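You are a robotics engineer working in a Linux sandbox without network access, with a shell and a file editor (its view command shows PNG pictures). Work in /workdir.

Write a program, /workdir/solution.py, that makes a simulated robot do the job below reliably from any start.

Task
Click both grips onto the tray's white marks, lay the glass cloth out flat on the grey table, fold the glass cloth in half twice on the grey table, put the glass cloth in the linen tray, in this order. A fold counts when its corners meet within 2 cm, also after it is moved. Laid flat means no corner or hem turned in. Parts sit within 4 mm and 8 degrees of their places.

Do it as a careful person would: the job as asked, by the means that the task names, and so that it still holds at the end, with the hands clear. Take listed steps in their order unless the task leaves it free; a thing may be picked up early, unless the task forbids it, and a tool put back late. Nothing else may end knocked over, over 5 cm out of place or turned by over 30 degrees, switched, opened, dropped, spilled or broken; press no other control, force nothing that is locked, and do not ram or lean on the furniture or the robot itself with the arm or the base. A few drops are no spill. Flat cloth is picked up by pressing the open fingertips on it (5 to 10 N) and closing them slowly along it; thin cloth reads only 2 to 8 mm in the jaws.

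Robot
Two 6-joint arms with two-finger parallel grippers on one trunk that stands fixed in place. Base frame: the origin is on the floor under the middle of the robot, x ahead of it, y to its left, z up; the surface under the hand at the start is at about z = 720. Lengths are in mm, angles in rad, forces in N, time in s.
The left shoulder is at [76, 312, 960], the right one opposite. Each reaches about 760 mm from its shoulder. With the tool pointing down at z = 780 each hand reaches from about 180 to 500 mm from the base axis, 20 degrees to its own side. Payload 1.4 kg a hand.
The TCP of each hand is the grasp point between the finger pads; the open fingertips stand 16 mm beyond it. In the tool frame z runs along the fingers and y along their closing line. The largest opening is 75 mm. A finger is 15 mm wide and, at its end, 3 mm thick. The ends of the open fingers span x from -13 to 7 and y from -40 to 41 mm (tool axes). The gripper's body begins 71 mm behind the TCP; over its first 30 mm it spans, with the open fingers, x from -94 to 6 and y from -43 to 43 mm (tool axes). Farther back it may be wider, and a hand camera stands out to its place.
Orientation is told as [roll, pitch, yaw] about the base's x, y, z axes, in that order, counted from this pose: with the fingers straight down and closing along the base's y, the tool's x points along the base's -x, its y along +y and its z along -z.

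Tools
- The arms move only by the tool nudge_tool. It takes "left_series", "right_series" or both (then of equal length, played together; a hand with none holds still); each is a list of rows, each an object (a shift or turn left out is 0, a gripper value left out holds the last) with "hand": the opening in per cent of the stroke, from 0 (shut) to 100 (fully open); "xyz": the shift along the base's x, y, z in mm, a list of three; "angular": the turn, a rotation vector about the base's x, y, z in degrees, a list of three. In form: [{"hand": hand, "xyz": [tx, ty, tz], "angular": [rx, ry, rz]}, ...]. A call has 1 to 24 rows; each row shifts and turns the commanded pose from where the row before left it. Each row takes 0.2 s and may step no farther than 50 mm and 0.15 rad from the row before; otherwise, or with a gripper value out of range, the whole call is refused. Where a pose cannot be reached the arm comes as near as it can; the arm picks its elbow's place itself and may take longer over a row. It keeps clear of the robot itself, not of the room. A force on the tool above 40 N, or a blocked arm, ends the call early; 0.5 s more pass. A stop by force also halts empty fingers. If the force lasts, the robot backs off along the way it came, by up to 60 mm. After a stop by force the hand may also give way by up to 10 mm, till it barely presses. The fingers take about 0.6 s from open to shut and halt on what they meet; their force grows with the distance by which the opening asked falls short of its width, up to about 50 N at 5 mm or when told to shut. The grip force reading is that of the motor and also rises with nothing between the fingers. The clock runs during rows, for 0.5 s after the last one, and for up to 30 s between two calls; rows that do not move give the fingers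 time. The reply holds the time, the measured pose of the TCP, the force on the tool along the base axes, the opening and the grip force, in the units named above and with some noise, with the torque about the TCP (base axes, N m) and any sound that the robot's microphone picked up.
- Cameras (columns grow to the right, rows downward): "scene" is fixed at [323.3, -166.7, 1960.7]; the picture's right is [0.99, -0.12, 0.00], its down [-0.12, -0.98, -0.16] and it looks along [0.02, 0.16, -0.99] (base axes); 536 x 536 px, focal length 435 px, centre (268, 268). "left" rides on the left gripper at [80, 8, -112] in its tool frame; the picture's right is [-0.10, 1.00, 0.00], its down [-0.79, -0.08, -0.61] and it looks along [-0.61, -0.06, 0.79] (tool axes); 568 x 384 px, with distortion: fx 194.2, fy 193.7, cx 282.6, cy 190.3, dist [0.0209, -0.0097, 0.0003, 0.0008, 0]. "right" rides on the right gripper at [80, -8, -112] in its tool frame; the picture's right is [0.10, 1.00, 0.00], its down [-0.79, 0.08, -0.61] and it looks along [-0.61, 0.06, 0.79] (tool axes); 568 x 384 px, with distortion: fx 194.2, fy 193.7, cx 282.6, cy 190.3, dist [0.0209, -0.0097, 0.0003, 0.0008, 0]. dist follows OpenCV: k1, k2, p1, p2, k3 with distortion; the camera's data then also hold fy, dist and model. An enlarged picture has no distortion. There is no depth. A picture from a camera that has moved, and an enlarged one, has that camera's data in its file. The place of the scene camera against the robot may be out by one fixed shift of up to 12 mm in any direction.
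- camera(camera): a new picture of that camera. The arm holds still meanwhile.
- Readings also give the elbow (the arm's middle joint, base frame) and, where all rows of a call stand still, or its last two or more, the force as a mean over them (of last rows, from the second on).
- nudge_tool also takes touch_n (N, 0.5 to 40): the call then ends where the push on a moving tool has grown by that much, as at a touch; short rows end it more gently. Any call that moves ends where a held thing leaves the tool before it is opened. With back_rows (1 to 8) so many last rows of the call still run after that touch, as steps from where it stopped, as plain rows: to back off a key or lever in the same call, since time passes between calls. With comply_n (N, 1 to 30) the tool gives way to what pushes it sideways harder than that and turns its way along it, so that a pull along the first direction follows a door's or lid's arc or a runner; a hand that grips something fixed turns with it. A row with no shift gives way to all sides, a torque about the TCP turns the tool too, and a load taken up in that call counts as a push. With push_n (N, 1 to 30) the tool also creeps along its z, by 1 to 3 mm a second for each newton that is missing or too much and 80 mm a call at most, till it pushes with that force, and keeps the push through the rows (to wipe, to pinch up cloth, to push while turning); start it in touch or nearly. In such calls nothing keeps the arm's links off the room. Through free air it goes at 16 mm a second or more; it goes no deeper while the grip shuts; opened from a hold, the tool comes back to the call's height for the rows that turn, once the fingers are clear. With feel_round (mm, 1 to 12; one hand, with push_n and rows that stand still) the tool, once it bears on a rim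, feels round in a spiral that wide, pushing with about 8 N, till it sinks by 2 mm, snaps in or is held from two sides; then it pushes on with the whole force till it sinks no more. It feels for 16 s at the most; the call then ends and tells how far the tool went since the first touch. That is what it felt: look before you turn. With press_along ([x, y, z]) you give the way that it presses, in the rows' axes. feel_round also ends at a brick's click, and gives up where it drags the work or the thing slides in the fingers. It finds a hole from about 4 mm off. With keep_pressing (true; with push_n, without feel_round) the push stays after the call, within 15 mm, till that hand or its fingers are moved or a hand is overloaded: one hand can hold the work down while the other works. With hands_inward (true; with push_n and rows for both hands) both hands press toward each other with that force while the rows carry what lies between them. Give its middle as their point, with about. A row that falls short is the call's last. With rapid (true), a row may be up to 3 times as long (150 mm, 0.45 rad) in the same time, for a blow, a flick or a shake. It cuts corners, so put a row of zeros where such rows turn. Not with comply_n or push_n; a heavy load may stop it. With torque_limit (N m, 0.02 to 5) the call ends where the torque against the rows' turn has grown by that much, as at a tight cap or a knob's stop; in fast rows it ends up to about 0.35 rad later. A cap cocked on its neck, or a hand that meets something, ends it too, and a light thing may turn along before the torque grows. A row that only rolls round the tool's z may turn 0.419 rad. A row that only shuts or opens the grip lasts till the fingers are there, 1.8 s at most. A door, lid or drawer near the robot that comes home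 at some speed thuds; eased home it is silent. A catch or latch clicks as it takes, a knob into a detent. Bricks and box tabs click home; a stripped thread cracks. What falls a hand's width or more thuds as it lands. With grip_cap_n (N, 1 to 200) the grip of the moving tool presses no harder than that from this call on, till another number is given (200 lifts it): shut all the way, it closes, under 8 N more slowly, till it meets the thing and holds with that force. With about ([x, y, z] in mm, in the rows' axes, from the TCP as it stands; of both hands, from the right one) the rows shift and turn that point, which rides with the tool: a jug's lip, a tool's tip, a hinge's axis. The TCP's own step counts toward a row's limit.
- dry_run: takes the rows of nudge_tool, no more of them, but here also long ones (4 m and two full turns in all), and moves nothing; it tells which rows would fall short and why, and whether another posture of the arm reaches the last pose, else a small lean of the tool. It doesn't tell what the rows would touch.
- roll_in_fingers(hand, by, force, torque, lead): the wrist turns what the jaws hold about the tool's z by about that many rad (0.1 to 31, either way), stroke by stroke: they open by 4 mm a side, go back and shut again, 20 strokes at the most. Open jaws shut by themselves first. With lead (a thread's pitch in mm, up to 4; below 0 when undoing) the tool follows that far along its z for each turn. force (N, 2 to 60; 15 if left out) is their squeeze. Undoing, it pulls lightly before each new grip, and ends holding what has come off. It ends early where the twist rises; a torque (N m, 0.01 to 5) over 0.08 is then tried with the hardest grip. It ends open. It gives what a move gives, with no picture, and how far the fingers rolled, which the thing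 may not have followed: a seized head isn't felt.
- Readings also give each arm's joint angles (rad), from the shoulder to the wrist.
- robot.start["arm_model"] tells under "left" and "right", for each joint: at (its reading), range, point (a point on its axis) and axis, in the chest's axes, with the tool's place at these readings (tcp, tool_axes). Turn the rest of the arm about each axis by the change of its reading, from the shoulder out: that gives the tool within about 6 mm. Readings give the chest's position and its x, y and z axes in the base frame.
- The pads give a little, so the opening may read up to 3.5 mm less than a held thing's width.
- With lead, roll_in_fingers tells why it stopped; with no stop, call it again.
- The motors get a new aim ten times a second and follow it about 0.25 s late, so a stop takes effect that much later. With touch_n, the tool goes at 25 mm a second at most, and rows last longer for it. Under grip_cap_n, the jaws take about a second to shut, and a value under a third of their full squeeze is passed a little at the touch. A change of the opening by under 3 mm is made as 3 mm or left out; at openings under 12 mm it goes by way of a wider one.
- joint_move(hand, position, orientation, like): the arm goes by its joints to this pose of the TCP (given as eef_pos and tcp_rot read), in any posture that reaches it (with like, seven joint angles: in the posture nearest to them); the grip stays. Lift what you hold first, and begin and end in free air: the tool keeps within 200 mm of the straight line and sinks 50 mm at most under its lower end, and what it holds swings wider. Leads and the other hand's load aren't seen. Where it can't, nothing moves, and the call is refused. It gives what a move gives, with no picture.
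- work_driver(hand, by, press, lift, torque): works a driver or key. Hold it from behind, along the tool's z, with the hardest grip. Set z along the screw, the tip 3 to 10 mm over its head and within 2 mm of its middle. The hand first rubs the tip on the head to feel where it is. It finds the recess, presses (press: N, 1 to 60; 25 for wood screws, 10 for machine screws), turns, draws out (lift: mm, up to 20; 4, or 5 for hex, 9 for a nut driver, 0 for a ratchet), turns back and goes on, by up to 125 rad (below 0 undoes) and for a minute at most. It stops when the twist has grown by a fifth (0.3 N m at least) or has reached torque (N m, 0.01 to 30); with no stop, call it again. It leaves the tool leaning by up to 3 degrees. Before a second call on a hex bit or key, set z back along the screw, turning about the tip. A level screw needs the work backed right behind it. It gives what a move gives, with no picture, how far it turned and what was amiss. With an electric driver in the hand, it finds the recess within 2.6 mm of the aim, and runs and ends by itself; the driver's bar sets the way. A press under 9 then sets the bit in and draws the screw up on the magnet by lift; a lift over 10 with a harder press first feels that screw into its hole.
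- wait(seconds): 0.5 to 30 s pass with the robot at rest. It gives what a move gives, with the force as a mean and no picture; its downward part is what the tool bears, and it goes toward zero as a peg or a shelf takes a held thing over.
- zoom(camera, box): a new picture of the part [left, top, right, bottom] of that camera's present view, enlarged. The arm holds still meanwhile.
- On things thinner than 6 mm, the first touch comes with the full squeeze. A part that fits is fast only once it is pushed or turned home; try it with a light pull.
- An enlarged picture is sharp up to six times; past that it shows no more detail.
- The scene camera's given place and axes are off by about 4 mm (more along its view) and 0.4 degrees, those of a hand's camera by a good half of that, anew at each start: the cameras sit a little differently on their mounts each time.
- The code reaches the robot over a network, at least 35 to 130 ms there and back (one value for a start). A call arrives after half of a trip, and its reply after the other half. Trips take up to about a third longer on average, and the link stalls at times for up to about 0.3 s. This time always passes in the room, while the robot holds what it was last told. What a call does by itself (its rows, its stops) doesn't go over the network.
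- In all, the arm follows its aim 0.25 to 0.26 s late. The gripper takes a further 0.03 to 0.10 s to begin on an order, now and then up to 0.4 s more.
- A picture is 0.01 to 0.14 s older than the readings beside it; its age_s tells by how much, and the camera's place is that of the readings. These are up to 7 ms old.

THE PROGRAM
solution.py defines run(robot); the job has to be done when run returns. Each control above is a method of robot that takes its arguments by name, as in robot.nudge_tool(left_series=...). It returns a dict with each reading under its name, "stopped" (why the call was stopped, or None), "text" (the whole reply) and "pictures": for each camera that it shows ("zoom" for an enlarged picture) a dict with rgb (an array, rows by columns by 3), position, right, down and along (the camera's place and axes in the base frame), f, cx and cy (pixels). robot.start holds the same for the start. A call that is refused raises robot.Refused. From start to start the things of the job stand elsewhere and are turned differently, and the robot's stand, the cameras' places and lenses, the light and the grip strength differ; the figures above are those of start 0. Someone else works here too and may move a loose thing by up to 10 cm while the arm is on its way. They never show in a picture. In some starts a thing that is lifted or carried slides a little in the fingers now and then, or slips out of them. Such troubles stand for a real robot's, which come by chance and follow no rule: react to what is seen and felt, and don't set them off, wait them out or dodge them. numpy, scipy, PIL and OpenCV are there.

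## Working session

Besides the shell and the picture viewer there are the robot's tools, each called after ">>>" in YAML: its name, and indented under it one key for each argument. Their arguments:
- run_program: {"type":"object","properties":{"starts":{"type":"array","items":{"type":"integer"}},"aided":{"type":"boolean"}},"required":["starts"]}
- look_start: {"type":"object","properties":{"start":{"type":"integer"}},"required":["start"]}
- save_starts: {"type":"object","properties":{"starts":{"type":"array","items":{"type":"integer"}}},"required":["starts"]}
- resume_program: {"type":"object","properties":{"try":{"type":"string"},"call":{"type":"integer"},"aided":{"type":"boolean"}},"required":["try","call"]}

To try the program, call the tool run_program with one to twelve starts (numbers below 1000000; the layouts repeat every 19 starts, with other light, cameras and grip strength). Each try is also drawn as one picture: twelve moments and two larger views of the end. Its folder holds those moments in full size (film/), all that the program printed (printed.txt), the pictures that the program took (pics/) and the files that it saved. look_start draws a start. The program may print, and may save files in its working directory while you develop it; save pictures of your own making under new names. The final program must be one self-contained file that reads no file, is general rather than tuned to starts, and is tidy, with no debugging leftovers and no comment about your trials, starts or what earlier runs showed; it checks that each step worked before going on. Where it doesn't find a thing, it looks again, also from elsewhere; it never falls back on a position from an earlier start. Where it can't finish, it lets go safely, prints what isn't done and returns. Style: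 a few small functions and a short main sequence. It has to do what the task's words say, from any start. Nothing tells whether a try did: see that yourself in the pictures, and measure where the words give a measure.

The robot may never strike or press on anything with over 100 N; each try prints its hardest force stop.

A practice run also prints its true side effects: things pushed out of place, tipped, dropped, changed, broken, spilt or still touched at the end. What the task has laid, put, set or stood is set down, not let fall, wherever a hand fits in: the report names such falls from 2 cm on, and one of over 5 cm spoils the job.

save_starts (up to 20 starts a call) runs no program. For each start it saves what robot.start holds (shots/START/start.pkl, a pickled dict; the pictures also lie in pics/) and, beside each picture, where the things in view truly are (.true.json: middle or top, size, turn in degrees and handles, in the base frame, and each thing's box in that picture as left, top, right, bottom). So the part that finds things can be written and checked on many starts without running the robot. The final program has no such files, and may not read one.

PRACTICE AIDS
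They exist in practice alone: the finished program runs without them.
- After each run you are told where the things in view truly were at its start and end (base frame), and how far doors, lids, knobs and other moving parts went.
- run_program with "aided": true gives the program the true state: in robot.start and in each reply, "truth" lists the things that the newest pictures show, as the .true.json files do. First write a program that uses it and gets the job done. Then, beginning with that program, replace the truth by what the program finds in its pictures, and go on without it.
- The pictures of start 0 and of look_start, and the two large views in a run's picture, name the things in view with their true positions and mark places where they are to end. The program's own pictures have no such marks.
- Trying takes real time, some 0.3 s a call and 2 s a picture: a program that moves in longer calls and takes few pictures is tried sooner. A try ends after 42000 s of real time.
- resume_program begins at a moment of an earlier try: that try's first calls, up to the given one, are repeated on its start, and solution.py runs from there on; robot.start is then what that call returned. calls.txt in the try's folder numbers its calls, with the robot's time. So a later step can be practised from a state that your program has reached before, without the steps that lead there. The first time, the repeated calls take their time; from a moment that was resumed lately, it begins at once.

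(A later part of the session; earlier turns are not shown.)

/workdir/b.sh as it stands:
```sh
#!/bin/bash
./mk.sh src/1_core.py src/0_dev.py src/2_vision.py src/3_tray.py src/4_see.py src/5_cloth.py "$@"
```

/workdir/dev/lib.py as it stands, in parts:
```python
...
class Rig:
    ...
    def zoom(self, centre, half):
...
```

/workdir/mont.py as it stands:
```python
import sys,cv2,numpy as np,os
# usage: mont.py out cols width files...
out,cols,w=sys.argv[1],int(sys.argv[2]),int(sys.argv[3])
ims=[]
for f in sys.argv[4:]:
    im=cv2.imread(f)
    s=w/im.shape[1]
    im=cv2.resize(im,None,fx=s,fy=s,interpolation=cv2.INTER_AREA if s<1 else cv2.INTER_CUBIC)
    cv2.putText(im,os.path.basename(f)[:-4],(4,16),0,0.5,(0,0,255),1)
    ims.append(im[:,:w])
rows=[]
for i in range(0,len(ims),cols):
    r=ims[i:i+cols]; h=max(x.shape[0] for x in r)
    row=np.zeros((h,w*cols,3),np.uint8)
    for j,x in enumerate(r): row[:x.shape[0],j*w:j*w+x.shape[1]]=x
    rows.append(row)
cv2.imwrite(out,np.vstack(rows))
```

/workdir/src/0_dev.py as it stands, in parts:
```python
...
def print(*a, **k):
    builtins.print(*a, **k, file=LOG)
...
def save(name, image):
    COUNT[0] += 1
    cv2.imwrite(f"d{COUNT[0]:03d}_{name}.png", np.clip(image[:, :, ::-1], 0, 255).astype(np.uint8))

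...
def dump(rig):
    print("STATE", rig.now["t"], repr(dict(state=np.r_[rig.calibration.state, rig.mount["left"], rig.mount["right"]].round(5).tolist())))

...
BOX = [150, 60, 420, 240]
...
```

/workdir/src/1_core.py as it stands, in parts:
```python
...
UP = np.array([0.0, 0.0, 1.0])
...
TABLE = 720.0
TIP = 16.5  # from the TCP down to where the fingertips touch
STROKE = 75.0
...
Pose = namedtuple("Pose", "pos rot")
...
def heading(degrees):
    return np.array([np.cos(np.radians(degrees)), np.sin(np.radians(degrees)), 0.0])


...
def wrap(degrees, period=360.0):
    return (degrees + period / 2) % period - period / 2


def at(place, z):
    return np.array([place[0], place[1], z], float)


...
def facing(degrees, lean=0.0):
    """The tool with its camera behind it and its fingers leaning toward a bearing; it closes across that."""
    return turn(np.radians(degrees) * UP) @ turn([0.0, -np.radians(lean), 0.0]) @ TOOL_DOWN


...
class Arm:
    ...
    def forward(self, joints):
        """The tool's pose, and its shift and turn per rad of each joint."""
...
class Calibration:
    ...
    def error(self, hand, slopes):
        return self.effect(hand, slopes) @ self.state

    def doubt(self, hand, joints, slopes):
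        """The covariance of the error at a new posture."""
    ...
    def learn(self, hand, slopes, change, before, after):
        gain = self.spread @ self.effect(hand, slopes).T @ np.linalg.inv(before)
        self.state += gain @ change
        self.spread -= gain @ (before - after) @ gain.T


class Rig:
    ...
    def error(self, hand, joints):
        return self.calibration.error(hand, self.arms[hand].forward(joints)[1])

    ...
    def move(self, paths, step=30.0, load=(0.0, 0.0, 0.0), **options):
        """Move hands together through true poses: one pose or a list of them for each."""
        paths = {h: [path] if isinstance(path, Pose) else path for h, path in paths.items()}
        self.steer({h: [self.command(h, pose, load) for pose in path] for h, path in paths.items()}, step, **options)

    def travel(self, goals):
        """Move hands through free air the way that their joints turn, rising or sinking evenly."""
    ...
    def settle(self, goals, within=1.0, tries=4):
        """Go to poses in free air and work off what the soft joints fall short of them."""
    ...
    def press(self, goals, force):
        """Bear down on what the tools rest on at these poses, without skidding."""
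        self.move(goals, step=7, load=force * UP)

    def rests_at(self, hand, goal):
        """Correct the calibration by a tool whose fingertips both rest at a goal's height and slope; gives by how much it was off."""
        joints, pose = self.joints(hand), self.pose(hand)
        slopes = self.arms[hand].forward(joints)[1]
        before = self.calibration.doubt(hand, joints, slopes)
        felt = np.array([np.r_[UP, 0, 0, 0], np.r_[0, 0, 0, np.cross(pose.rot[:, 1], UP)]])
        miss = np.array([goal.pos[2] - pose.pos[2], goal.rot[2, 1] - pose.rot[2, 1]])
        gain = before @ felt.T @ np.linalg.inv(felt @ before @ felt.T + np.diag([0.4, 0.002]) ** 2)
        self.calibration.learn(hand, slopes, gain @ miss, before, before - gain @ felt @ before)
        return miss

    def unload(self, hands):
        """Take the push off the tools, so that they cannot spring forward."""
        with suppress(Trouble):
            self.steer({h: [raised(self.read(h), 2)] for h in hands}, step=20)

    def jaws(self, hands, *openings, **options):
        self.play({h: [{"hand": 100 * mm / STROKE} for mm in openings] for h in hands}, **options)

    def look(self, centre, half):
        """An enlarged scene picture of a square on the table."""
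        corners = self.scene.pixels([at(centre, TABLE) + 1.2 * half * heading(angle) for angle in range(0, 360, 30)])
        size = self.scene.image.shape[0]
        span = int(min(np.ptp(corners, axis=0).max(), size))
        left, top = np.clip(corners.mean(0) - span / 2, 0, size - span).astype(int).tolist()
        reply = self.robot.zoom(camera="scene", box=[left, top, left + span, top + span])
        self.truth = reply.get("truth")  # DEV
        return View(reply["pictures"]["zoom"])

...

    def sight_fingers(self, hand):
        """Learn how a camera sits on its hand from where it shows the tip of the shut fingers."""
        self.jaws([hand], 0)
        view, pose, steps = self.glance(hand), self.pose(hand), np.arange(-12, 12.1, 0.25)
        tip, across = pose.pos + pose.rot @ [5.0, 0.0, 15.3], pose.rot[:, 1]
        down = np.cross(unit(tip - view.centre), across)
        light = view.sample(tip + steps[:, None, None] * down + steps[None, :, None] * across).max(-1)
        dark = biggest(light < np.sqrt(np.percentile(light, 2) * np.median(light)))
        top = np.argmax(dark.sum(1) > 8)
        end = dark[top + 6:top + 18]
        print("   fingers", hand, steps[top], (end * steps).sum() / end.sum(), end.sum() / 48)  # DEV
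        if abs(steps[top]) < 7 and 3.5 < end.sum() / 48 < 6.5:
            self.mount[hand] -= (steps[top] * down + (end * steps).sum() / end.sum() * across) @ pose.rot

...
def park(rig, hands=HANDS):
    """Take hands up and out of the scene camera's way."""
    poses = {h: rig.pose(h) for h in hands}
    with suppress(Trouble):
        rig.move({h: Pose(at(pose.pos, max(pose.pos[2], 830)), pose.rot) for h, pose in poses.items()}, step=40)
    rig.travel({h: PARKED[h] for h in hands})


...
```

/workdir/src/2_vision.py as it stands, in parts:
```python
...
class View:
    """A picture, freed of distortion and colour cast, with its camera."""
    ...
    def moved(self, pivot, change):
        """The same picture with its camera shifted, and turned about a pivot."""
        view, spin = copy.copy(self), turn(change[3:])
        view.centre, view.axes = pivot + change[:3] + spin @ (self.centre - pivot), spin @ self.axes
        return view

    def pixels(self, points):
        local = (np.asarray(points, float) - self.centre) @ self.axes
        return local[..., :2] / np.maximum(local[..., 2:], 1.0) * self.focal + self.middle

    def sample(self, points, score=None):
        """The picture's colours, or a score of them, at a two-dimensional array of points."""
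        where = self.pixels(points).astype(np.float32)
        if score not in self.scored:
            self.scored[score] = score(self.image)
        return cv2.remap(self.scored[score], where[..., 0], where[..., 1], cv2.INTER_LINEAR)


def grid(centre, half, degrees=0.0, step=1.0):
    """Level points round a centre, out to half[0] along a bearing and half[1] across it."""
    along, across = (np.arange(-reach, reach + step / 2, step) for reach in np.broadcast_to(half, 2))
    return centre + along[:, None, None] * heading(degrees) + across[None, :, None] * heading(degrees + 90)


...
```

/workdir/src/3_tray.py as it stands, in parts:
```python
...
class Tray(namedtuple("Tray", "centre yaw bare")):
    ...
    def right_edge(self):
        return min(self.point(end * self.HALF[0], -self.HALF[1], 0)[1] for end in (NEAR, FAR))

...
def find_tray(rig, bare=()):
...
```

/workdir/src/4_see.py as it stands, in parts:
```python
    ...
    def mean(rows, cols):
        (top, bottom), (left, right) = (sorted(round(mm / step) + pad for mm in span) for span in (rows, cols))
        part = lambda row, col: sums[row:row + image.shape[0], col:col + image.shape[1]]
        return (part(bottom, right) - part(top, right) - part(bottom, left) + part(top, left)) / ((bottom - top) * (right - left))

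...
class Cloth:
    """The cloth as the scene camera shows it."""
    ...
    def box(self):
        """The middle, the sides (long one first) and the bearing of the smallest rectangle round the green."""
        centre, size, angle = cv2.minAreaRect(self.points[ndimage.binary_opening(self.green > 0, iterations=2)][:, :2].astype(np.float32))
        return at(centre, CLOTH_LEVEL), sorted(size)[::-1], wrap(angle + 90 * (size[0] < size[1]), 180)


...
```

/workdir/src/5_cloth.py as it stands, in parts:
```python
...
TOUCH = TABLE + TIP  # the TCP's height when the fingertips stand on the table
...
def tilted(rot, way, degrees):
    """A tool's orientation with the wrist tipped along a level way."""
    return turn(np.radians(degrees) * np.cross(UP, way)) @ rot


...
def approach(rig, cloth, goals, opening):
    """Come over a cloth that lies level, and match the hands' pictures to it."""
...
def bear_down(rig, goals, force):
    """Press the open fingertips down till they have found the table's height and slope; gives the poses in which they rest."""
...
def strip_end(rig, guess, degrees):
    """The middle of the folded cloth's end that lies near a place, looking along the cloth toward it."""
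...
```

```bash
cd /workdir && cat src/3_tray.py
```

```text
# ---------------------------------------------------------------- the tray and its grips

FLOOR, RIM, WALL = TABLE + 5, TABLE + 40, 4.0
GRIP_LENGTH, GRIP_WIDTH, GRIP_HEIGHT = 80.0, 14.0, 22.0
SLOT = 12.0  # how far a grip goes down over the rim
GRASP = 20.0  # from a held grip's foot up to the TCP
CARRY = RIM + GRASP + 9
NEAR, FAR = -1, 1


class Tray(namedtuple("Tray", "centre yaw bare")):
    """The tray's place, and the sides whose white marks are in view."""

    HALF = np.array([165.0, 125.0])

    def point(self, along, across, z):
        return at(self.centre, z) + along * heading(self.yaw) + across * heading(self.yaw + 90)

    def local(self, places):
        return (places - at(self.centre, 0)) @ np.c_[heading(self.yaw), heading(self.yaw + 90)]

    def mark(self, side):
        return self.point(side * (self.HALF[0] - WALL / 2), 0, RIM)

    def right_edge(self):
        return min(self.point(end * self.HALF[0], -self.HALF[1], 0)[1] for end in (NEAR, FAR))

    def level_under(self, place):
        """The height at which a grip's foot stands there."""
        beyond = (np.abs(self.local(place)) - self.HALF).max()
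        return FLOOR if beyond < -8 else TABLE if beyond > 6 else RIM - SLOT + 2

    def outline(self, view):
        """The yellow silhouette: the rim where a wall is seen from within, else the wall's shaded foot, and the marks' ends."""
        radius, points, tangents = 20.0, [], []
        for quarter, signs in enumerate(((1, 1), (-1, 1), (-1, -1), (1, -1))):
            hub, start = self.point(*(self.HALF - radius) * signs, 0), self.yaw + 90 * quarter
            steps = [(angle, 0.0) for angle in range(0, 90, 6)] + [(90, run) for run in np.arange(0, 2 * (self.HALF[quarter % 2] - radius), 2.0)]
            points += [hub + radius * heading(start + angle) + run * heading(start + 180) for angle, run in steps]
            tangents += [heading(start + angle + 90) for angle, _ in steps]
        points, tangents = np.array(points), np.array(tangents)
        points[:, 2] = np.where(np.cross(tangents, view.centre - points)[:, 2] > 0, RIM - 1, TABLE + 9)
        yellow = np.abs(self.local(points)[:, 1]) > GRIP_LENGTH / 2 + 6
        pieces = [(points[yellow], tangents[yellow])]
        for side in self.bare:
            for end in (-1, 1):
                over = np.array([self.point(side * (self.HALF[0] - min(run, WALL)), end * GRIP_LENGTH / 2, RIM - max(run - WALL, 0)) for run in range(14)])
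                pieces.append((over[:-1], -side * end * np.diff(over, axis=0)))
        return [np.vstack(part) for part in zip(*pieces)]


def find_tray(rig, bare=()):
    points = grid(at((450, 250), RIM), 400, step=4)
    yellow = biggest(ndimage.binary_opening(rig.look(points[100, 100], 400).sample(points, yellowness) > 0, iterations=2))
    if yellow.sum() * 16 < 2 * Tray.HALF.prod():
        raise Trouble("the tray is not in sight")
    centre, size, angle = cv2.minAreaRect(points[yellow][:, :2].astype(np.float32))
    rough = np.r_[centre, wrap(angle + 90 * (size[0] < size[1]), 180)]
    view = rig.look(centre, 210)

    def tray(change):
        return Tray(rough[:2] + change[:2], rough[2] + change[2], tuple(bare))

    change = align(*borders(yellowness(view.image)), lambda c: drawn(view, *tray(c).outline(view)), np.diag([15.0, 15.0, 5.0]) ** 2)[0]
    print("   tray", tray(change).centre, round(tray(change).yaw, 2), [(t["centre"], t["yaw"] + 90) for t in true_things(rig, "linen tray") if "centre" in t])  # DEV
    return tray(change)


def find_grips(view, centre, half):
    """The middles and bearings of dark bars of a grip's size."""
    points = grid(centre, half, step=0.5)
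    dark = view.sample(points, darkness)
    labels, count = ndimage.label(ndimage.binary_opening(dark > 0, iterations=7))
    found = []
    for label in range(1, count + 1):
        blob = points[labels == label]
        spreads, axes = np.linalg.eigh(np.cov(blob[:, :2].T))
        width, length = np.sqrt(12 * np.abs(spreads))
        if 10 < width < 32 and 68 < length < 100 and len(blob) / 4 > 0.85 * width * length and np.percentile(dark[labels == label], 85) > 0.12:
            print("      grip", blob.mean(0), round(width, 1), round(length, 1), round(bearing(axes[:, 1]), 1), round(np.percentile(dark[labels == label], 85), 2))  # DEV
            found.append((blob.mean(0), bearing(axes[:, 1])))
    return found


def astride(rig, place, line):
    """The left tool upright at a place, set to close across a line."""
    poses = [Pose(place, facing(wrap(line + 90, 180) - 90 + half)) for half in (0, 180)]
    poses = [pose for pose in poses if rig.reaches("left", pose) and rig.reaches("left", raised(pose, 30))]
    if not poses:
        raise Trouble("a place on the tray is out of reach")
    return min(poses, key=lambda pose: abs(rig.arms["left"].solve(pose)[0][5]) + 0.2 * norm(turn_between(pose.rot, rig.pose("left").rot)))


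def holds(rig, width):
    return abs(rig.width("left") - width + 1) < 2.5


def grasp(rig, goal, width):
    """Come down astride a thing of that width and shut the fingers on it."""
    rig.jaws(["left"], 34)
    rig.settle({"left": raised(goal, 26)}, within=2)
    rig.settle({"left": goal}, within=2, tries=1)
    rig.jaws(["left"], 0)
    if not holds(rig, width):
        raise Trouble("the fingers did not get hold")


def pick_grip(rig, tray, centre, line):
    """Take a grip by its middle and lift it just over the rim's height."""
    foot = tray.level_under(centre)
    goal = astride(rig, at(centre, foot + GRASP), line)
    rig.jaws(["left"], 60)
    for height in (100, 55):
        rig.travel({"left": raised(goal, height)})
        view = rig.locate("left", tray.outline, yellowness)
    seen = [grip for grip in find_grips(view, at(centre, foot + GRIP_HEIGHT / 2), 70) if norm((grip[0] - centre)[:2]) < 20]
    if not seen:
        raise Trouble("the grip is no longer there")
    centre, line = seen[0]
    goal = Pose(at(centre, foot + GRASP), turn(np.radians(wrap(line - bearing(goal.rot[:, 0]), 180)) * UP) @ goal.rot)
    grasp(rig, goal, GRIP_WIDTH)
    rig.move({"left": Pose(at(centre, CARRY), goal.rot)}, step=20)


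def held_middle(view, pose):
    """How far the middle of the held grip lies from the TCP, judged by its sides and its end under the camera."""
    line = bearing(-pose.rot[:, 0])
    top = grid(pose.pos - 27 * heading(line) + (GRIP_HEIGHT - GRASP - 1) * UP, (6, 16), line, 0.25)
    dark = biggest(view.sample(top, darkness) > 0)
    if abs(dark.mean() * 32 - GRIP_WIDTH) > 4:
        raise Trouble("the grip does not lie straight in the fingers")
    across = (top[dark].mean(0) - pose.pos) @ heading(line + 90)
    foot = grid(pose.pos - 40 * heading(line) + across * heading(line + 90) - GRASP * UP, (25, 16), line, 0.25)
    ends = np.where(biggest(view.sample(foot, darkness) > 0), (foot - pose.pos) @ heading(line), 0.0).min(0)
    along = np.sort(ends)[12] + GRIP_LENGTH / 2
    print("      held", round(along, 1), round(across, 1), "width", round(dark.mean() * 32, 1))  # DEV
    return along * heading(line) + across * heading(line + 90)


def mark_middle(view, tray, side, line):
    """The middle of a white mark, judged by its end under the camera."""
    colours = view.sample(grid(tray.mark(side) - GRIP_LENGTH / 2 * heading(line) - UP, (15, 0.5), line, 0.25)).mean(1)
    whiteness = colours[:, 2] / (colours[:, 1] + 1)
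    bare, white = np.median(whiteness[:12]), np.median(whiteness[-12:])
    print("      mark", round(15 - 30 * np.mean(whiteness > (bare + white) / 2), 1), round(bare, 2), round(white, 2))  # DEV
    if white - bare < 0.15:
        raise Trouble("the white mark is not in sight")
    return tray.mark(side) + (15 - 30 * np.mean(whiteness > (bare + white) / 2)) * heading(line)


def line_up(rig, tray, side):
    """Bring the held grip over a mark; gives the pose in which it would sit home."""
    over = astride(rig, at(tray.mark(side), CARRY), tray.yaw + 90)
    rig.travel({"left": Pose(over.pos - 45 * side * heading(tray.yaw), over.rot)})
    view, along = rig.locate("left", tray.outline, yellowness), -over.rot[:, 0]
    seat = mark_middle(view, tray, side, bearing(along)) - held_middle(view, rig.pose("left")) + (GRASP - SLOT) * UP
    rig.settle({"left": Pose(seat + (SLOT + 7) * UP, over.rot)}, within=2.5)
    before = rig.pose("left").pos
    rig.locate("left", tray._replace(bare=[other for other in tray.bare if other != side]).outline, yellowness)
    return Pose(seat + along * (along @ (rig.pose("left").pos - before)), over.rot)


def slot_on(rig, seat):
    """Lower the held grip over the rim; where it lands on the rim's top, try a little to each side."""
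    for offset in (0, 1.4, -1.4, 2.8, -2.8):
        goal = Pose(seat.pos + offset * seat.rot[:, 1], seat.rot)
        rig.settle({"left": raised(goal, SLOT + 4)}, within=0.8)
        rig.glance("left"); true_grips(rig, "over")  # DEV
        for force in (2, 9):
            rig.press({"left": raised(goal, 5)}, force)
            print(f"      in {offset} {force}", rig.pose('left').pos - goal.pos)  # DEV
            if rig.pose("left").pos[2] < seat.pos[2] + 0.6 * SLOT:
                return goal
    raise Trouble("the grip would not go over the rim")


def press_home(rig, seat, clicks):
    """Press till the grip snaps, which it does only right on its mark."""
    for offset in (0, 2.5, -2.5, 5, -5):
        goal = Pose(seat.pos + offset * seat.rot[:, 0], seat.rot)
        if rig.clicks == clicks:
            rig.settle({"left": raised(goal, 5)}, within=1.2, tries=3)
        with suppress(Trouble):
            for force in (9, 16, 22, 27):
                if rig.clicks == clicks:
                    rig.press({"left": goal}, force)
                    print(f"      press {offset} {force}", rig.pose('left').pos - goal.pos, rig.now["left_contact_force"][2])  # DEV


def fit_grip(rig, tray, side):
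    """Take the nearest loose grip and click it on; one that will not go on is stood back in the tray."""
    grips = find_grips(rig.look(tray.centre, 270), at(tray.centre, FLOOR + GRIP_HEIGHT / 2), 260)
    loose = [grip for grip in grips if all(norm(grip[0] - tray.mark(done)) > 45 for done in (NEAR, FAR) if done not in tray.bare)]
    if not loose:
        raise Trouble("no loose grip is in sight")
    pick_grip(rig, tray, *min(loose, key=lambda grip: (tray.level_under(grip[0]) == TABLE, norm(grip[0] - tray.mark(side)))))
    clicks, why = rig.clicks, "the grip did not snap on"
    try:
        press_home(rig, slot_on(rig, line_up(rig, tray, side)), clicks)
    except Trouble as trouble:
        why = str(trouble)
    if rig.clicks == clicks:
        if holds(rig, GRIP_WIDTH):
            places = at(rig.pose("left").pos, CARRY), tray.point(0, 0, CARRY), tray.point(0, 0, FLOOR + GRASP)
            rig.move({"left": [Pose(place, rig.pose("left").rot) for place in places]}, step=15)
        raise Trouble(why)


def slide_tray(rig, tray, shift):
    """Slide the tray straight ahead or back by its left wall."""
    goal = astride(rig, tray.point(-50, Tray.HALF[1] - WALL / 2, RIM + 4), tray.yaw)
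    rig.jaws(["left"], 34)
    rig.travel({"left": raised(goal, 60)})
    rig.locate("left", tray.outline, yellowness)
    grasp(rig, goal, WALL)
    rig.settle({"left": Pose(goal.pos + shift * heading(0), goal.rot)}, within=4, tries=2)


def shift_needed(rig, tray, side, margin):
    """How far ahead the tray has to go for a mark to be within reach by a margin."""
    for shift in range(0, 200, 5):
        with suppress(Trouble):
            astride(rig, at(tray.mark(side), CARRY) + side * (margin - shift) * heading(0), tray.yaw + 90)
            return -side * shift
    raise Trouble("the tray is out of reach")


def fit_grips(rig):
    """Click on the near grip and then the far one. The tray is slid so that each mark is within reach, and put back."""
    bare, shifted = [NEAR, FAR], 0.0
    for _ in range(14):
        try:
            tray = find_tray(rig, bare)
            true_grips(rig)  # DEV
            shift = shift_needed(rig, tray, bare[0], 12) and shift_needed(rig, tray, bare[0], 25) if bare else -shifted
            if shift:
                slide_tray(rig, tray, shift)
                shifted += shift
            elif bare:
                fit_grip(rig, tray, bare[0])
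                bare.pop(0)
            else:
                return
        except Trouble as trouble:
            print(f"Looking again: {trouble}.")
        let_go(rig, ["left"])
    raise Trouble("the grips would not go on")
```

```bash
cd /workdir && ls runs/132_* | head -40; cat runs/132_*/log.txt | cut -c1-220 | tail -20; python3 mont.py m.png 4 480 $(ls runs/132_*/d*peek.png)
```

```text
calls.txt
d001_cloth.png
d002_loc_right.png
d003_loc_right.png
d004_peek.png
d005_peek.png
d006_peek.png
d007_peek.png
d008_peek.png
d009_peek.png
d010_peek.png
d011_peek.png
d012_peek.png
d013_cloth.png
film
film.png
log.txt
pics
printed.txt
solution.py
   tray [449.1 319.1] -2.17 [([448.0, 301.0, 740.0], -2.0)]
   TRUE cloth [[338, 91, 723], [342, 89, 721], [351, 84, 726], [345, 87, 724]] 0.26 740.0 01,12,23,30,02,13: [ 4.9 11.4  7.   8.1 15.1  4.7] {}
      end [  0   0  -1  -2  -3  -6  -7  -8  -9 -10]
   locate#2 right chg [ 7.8 -7.5 -8. ] [-1.5 -0.5 -0.2] err [-5.3 13.2  0.6] [ 0.5  4.6 -1.5] sd [0.9 2.  1.2] [0.4 0.4 0.4] fit 378 / 492 chi 12.0
   locate#3 right chg [ 0.9  0.5 -3.1] [-0.1 -0.5 -0. ] err [ 2.3  5.2 -7.4] [-1.1  4.2 -1.7] sd [0.4 1.6 0.4] [0.4 0.2 0.3] fit 539 / 668 chi 4.7
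      felt [(np.float64(5.2), np.float64(-1.25))] [13.4] [array([ 2.1,  2.6, -0.3])]
      felt [(np.float64(0.5), np.float64(-0.38))] [14.6] [array([2.3, 1.7, 0. ])]
   rests [-0.7  1.  -3.1] [1.  0.7 0.4]
   peek arched [[423, -69, 737]] c0 [356 -33 723] 0-3 [-7  4 -1] 1-2 [-8  6 -5] 0-1 [-4  2  2] 3-2 [-5  4 -2]
   TRUE cloth [[328, -44, 723], [332, -46, 721], [340, -51, 727], [336, -47, 724]] 0.26 739.0 01,12,23,30,02,13: [ 4.9 11.2  6.4  8.6 14.5  5.1] {}
   box (array([ 425.3, -139.4,  722. ]), [252.36231994628906, 159.06402587890625], -86.23596501350403)
STATE 461.0 {'state': [-0.023, -0.00449, 0.00878, 0.04537, -0.02374, 0.07527, -0.00624, 0.00429, 0.00516, 0.00524, -0.01007, 0.03373, 12.29759, 12.98195, -0.97818, 0.00214, 0.88707, -0.00376, -1.49331, 2.79314, -0.90565]
```

View /workdir/m.png

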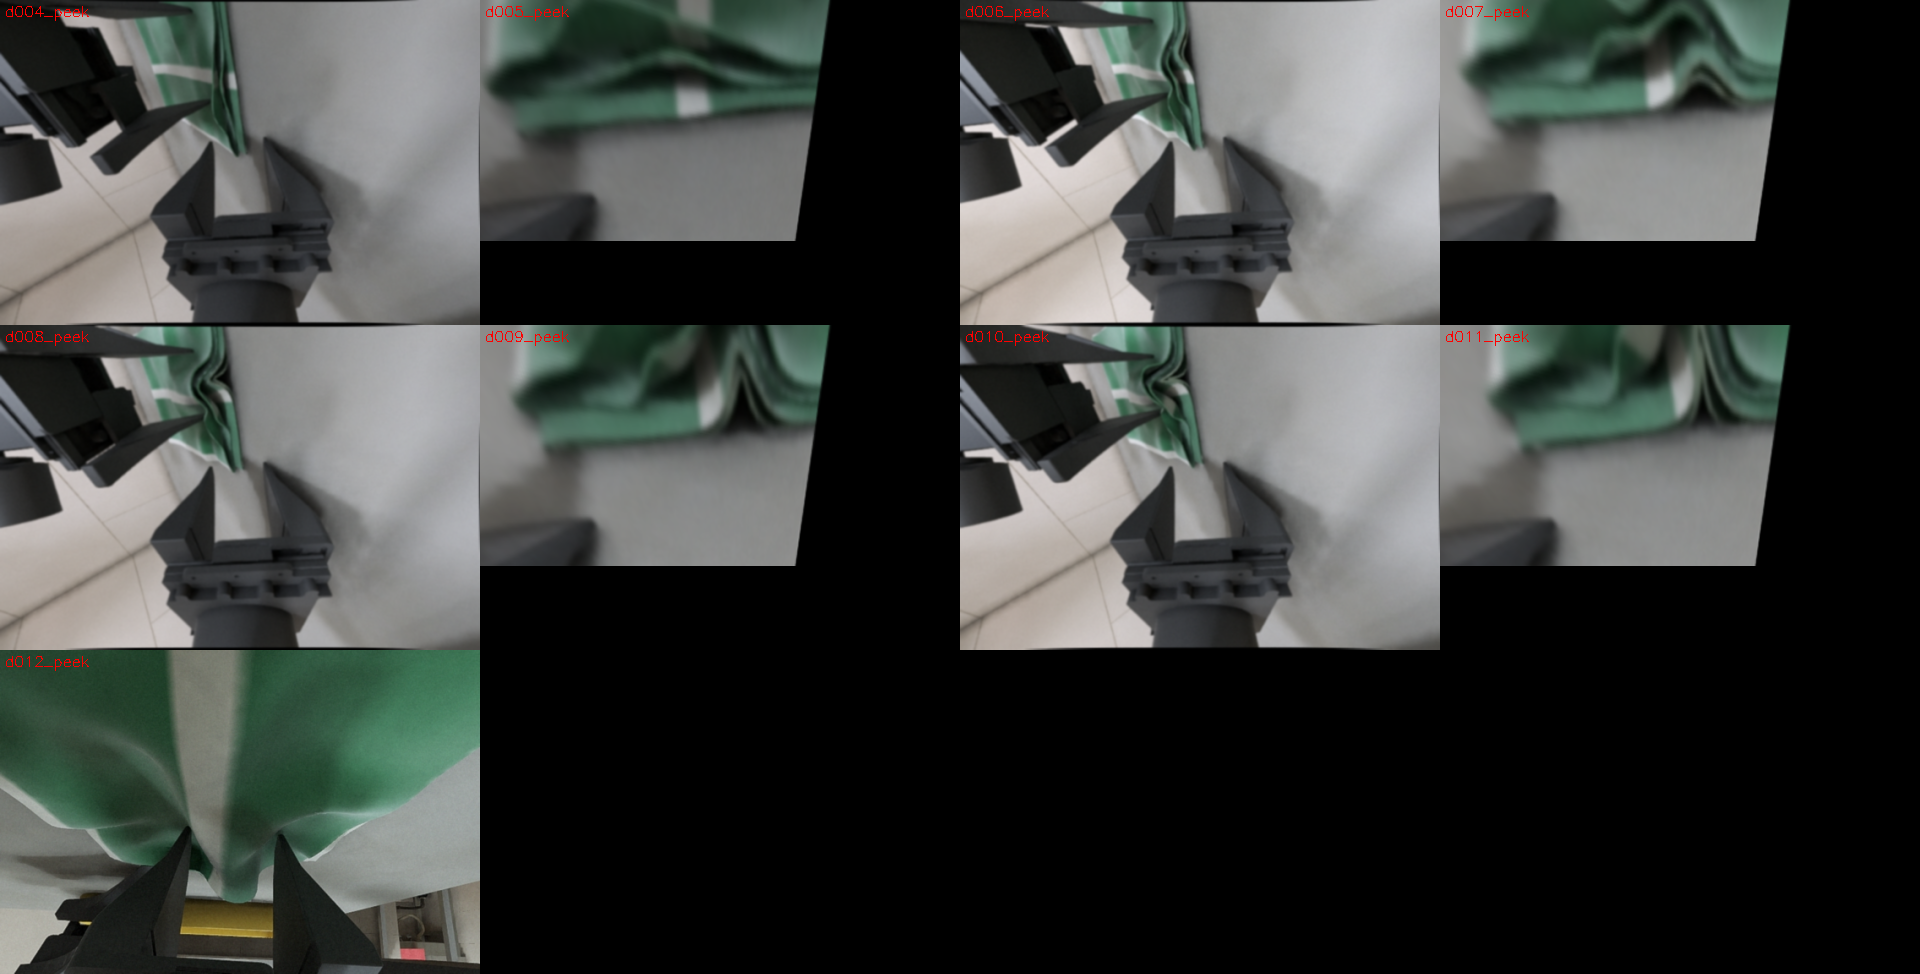

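```bash
cd /workdir && cp -r src src_old7 && python3 - <<'E'
import re
p='src/1_core.py'; s=open(p).read()
old=s[s.index("    def look(self, centre, half):"):s.index("    def sight_fingers")]
new='''    def enlarge(self, camera, view, centre, half):
        """An enlarged picture of a square on the table, of which a view shows the whole."""
        corners = view.pixels([at(centre, TABLE) + 1.2 * half * heading(angle) for angle in range(0, 360, 30)])
        size = np.array(view.image.shape[1::-1])
        span = int(min(np.ptp(corners, axis=0).max(), size.min()))
        left, top = np.clip(corners.mean(0) - span / 2, 0, size - span).astype(int).tolist()
        reply = self.robot.zoom(camera=camera, box=[left, top, left + span, top + span])
        self.truth = reply.get("truth")  # DEV
        return View(reply["pictures"]["zoom"])

    def look(self, centre, half):
        return self.enlarge("scene", self.scene, centre, half)

    def placed(self, hand, view):
        """A picture of a hand's camera, placed where that camera truly is."""
        read = self.read(hand)
        view = view.moved(read.pos, np.r_[read.rot @ self.mount[hand], 0, 0, 0])
        return view.moved(read.pos, self.error(hand, self.joints(hand)))

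    def glance(self, hand):
        reply = self.robot.camera(camera=hand)
        self.truth = reply.get("truth")  # DEV
        return self.placed(hand, View(reply["pictures"][hand]))

    def peer(self, hand, centre, half):
        return self.placed(hand, self.enlarge(hand, self.glance(hand), centre, half))

'''
s=s.replace(old,new)
old=s[s.index("    def rests_at(self, hand, goal):"):s.index("    def unload(self")]
new='''    def rests_at(self, hand, goal, fingers=2):
        """Correct the calibration by a tool that rests at a goal's height, and on two fingers at its slope; gives by how much it was off."""
        joints, pose = self.joints(hand), self.pose(hand)
        slopes = self.arms[hand].forward(joints)[1]
        before = self.calibration.doubt(hand, joints, slopes)
        felt = np.array([np.r_[UP, 0, 0, 0], np.r_[0, 0, 0, np.cross(pose.rot[:, 1], UP)]])
        miss = np.array([goal.pos[2] - pose.pos[2], goal.rot[2, 1] - pose.rot[2, 1]])
        gain = before @ felt.T @ np.linalg.inv(felt @ before @ felt.T + np.diag([0.4, 0.002 if fingers == 2 else 1.0]) ** 2)
        self.calibration.learn(hand, slopes, gain @ miss, before, before - gain @ felt @ before)
        return miss

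'''
s=s.replace(old,new)
open(p,'w').write(s)
E
cat > dev/c7.py <<'E'
BOX[:] = [130, 40, 440, 260]
def wedge(place, degrees, tilt, opening):
    rot = tilted(facing(degrees, 0), heading(degrees + 90), tilt)
    return {"left": Pose(place - TIP * rot[:, 2] - (opening / 2 + 3) * rot[:, 1], rot)}

def arch(rig, back=50, opening=40, tilt=50, aside=55):
    tray, cloth = find_tray(rig), Cloth(rig)
    centre, size, line = cloth.box()
    line = wrap(line - 90, 180)
    way, across = heading(line + 90), heading(line)
    end = strip_end(rig, centre + size[0] / 2 * way, line + 90)
    goals = {"right": Pose(at(end - back * way, TOUCH + 4), facing(line + 90, 35))}
    approach(rig, cloth, goals, STROKE)
    goals = bear_down(rig, goals, 10)
    shift = max(0, end[1] + 205 - tray.right_edge())
    goals = {"right": Pose(goals["right"].pos - shift * way, goals["right"].rot)}
    rig.move(goals, step=15, load=9 * UP)
    end = rig.pose("right").pos + back * way
    def scoop(inside, aside, opening, z):
        return wedge(at(end - inside * way + aside * across, TABLE + z), line, tilt, opening)
    rig.jaws(["left"], opening)
    rig.travel(scoop(-60, aside, opening, 90))
    rig.settle(scoop(-25, aside, opening, 10), within=2)
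    rig.press(scoop(-25, aside, opening, 0), 5)
    print("   rests", rig.rests_at("left", scoop(-25, aside, opening, 0)["left"], 1), rig.now["left_contact_force"])
    for narrow in (75, 66, 62, 58):
        rig.jaws(["right"], narrow + 4, narrow) if narrow < 66 and 0 else rig.jaws(["right"], narrow)
        view = rig.peer("left", end, 45)
        save("peek", view.image)
        save("peek", view.sample(grid(at(end, TABLE), (35, 50), line + 90, 0.25)))
        view.scored = {None: view.image}
        pickle.dump((view.__dict__, end, line), open(f"mouth{narrow}.pkl", "wb"))
    rig.jaws(["right"], 66, 75)
    park(rig)
E
./x4.py c7 "lambda rig: arch(rig)" 110_start41:7 110_start43:6 110_start44:8
```

```text
110_start41 resume at ['432', '425.2', 's', 'nudge_tool']
110_start43 resume at ['350', '339.9', 's', 'nudge_tool']
110_start44 resume at ['511', '503.3', 's', 'nudge_tool']
built
```

>>> resume_program:
  try: "110_start41"
  call: 432
  aided: true

```text
start 41: the program ran to its end; ended at 461 s after 41 calls; force stops 0; side effects: none; picture: runs/134_start41/film.png
truly, at the start (base frame, mm): linen tray middle [454.0, 299.0, 740.0], turned -93.0 degrees; tray grip middle [405.0, 321.0, 736.0], turned -93.0 degrees; tray grip middle [503.0, 276.0, 736.0], turned -93.0 degrees; glass cloth middle [489.0, -218.0, 738.0], its own corners [[434.0, -104.0, 721.0], [576.0, -128.0, 721.0], [482.0, -250.0, 743.0], [325.0, -310.0, 722.0]], 30% lying open; grey table top [597.0, -11.0, 720.0], turned -90.0 degrees; linen tray top [454.0, 299.0, 725.0], turned -3.0 degrees
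truly, at the end (base frame, mm): linen tray middle [448.0, 301.0, 740.0], turned -92.0 degrees; tray grip middle [285.0, 307.0, 759.0], turned -92.0 degrees; tray grip middle [611.0, 295.0, 759.0], turned -93.0 degrees; glass cloth middle [423.0, -148.0, 723.0], its own corners [[334.0, -30.0, 723.0], [337.0, -32.0, 721.0], [346.0, -38.0, 726.0], [341.0, -34.0, 724.0]], 26% lying open; grey table top [597.0, -11.0, 720.0], turned -90.0 degrees; linen tray top [448.0, 301.0, 725.0], turned -2.0 degrees
```

>>> resume_program:
  try: "110_start43"
  call: 350
  aided: true

```text
start 43: the program ran to its end; ended at 381 s after 41 calls; force stops 0; side effects: none; picture: runs/135_start43/film.png
truly, at the start (base frame, mm): linen tray middle [447.0, 250.0, 740.0], turned -99.0 degrees; tray grip middle [401.0, 278.0, 736.0], turned -99.0 degrees; tray grip middle [493.0, 222.0, 736.0], turned -99.0 degrees; glass cloth middle [489.0, -268.0, 738.0], its own corners [[434.0, -154.0, 721.0], [576.0, -178.0, 721.0], [482.0, -300.0, 743.0], [325.0, -360.0, 722.0]], 30% lying open; grey table top [597.0, -61.0, 720.0], turned -90.0 degrees; linen tray top [447.0, 250.0, 725.0], turned -9.0 degrees
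truly, at the end (base frame, mm): linen tray middle [447.0, 253.0, 740.0], turned -99.0 degrees; tray grip middle [285.0, 277.0, 759.0], turned -99.0 degrees; tray grip middle [608.0, 228.0, 759.0], turned -99.0 degrees; glass cloth middle [426.0, -208.0, 723.0], its own corners [[345.0, -84.0, 722.0], [353.0, -85.0, 721.0], [365.0, -89.0, 733.0], [361.0, -85.0, 732.0]], 27% lying open; grey table top [597.0, -61.0, 720.0], turned -90.0 degrees; linen tray top [447.0, 253.0, 725.0], turned -9.0 degrees
```

```bash
cd /workdir && grep -h "rests\|TRUE\|Trouble\|Error" runs/13[45]_*/log.txt | cut -c1-200; python3 mont.py m.png 4 400 $(ls runs/13[45]_*/d*peek.png | awk 'NR%2==0')
```

```text
   TRUE cloth [[338, 91, 723], [342, 89, 721], [351, 84, 726], [345, 87, 724]] 0.26 740.0 01,12,23,30,02,13: [ 4.9 11.4  7.   8.1 15.1  4.7] {}
   rests [ 3.8 -0. ] [-1.5, 1.6, 7.3]
   TRUE cloth [[334, -30, 723], [337, -32, 721], [346, -38, 726], [341, -34, 724]] 0.26 738.0 01,12,23,30,02,13: [ 4.1 11.9  6.7  8.1 14.7  5.4] {}
   TRUE cloth [[343, 20, 722], [351, 19, 721], [363, 18, 732], [358, 21, 729]] 0.26 739.0 01,12,23,30,02,13: [ 8.1 16.3  6.6 16.6 22.4 10.8] {}
   rests [ 2.5 -0. ] [-10.7, 6.6, 10.0]
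   TRUE cloth [[345, -84, 722], [353, -85, 721], [365, -89, 733], [361, -85, 732]] 0.27 738.0 01,12,23,30,02,13: [ 8.1 17.4  5.7 18.9 23.4 13.6] {}
```

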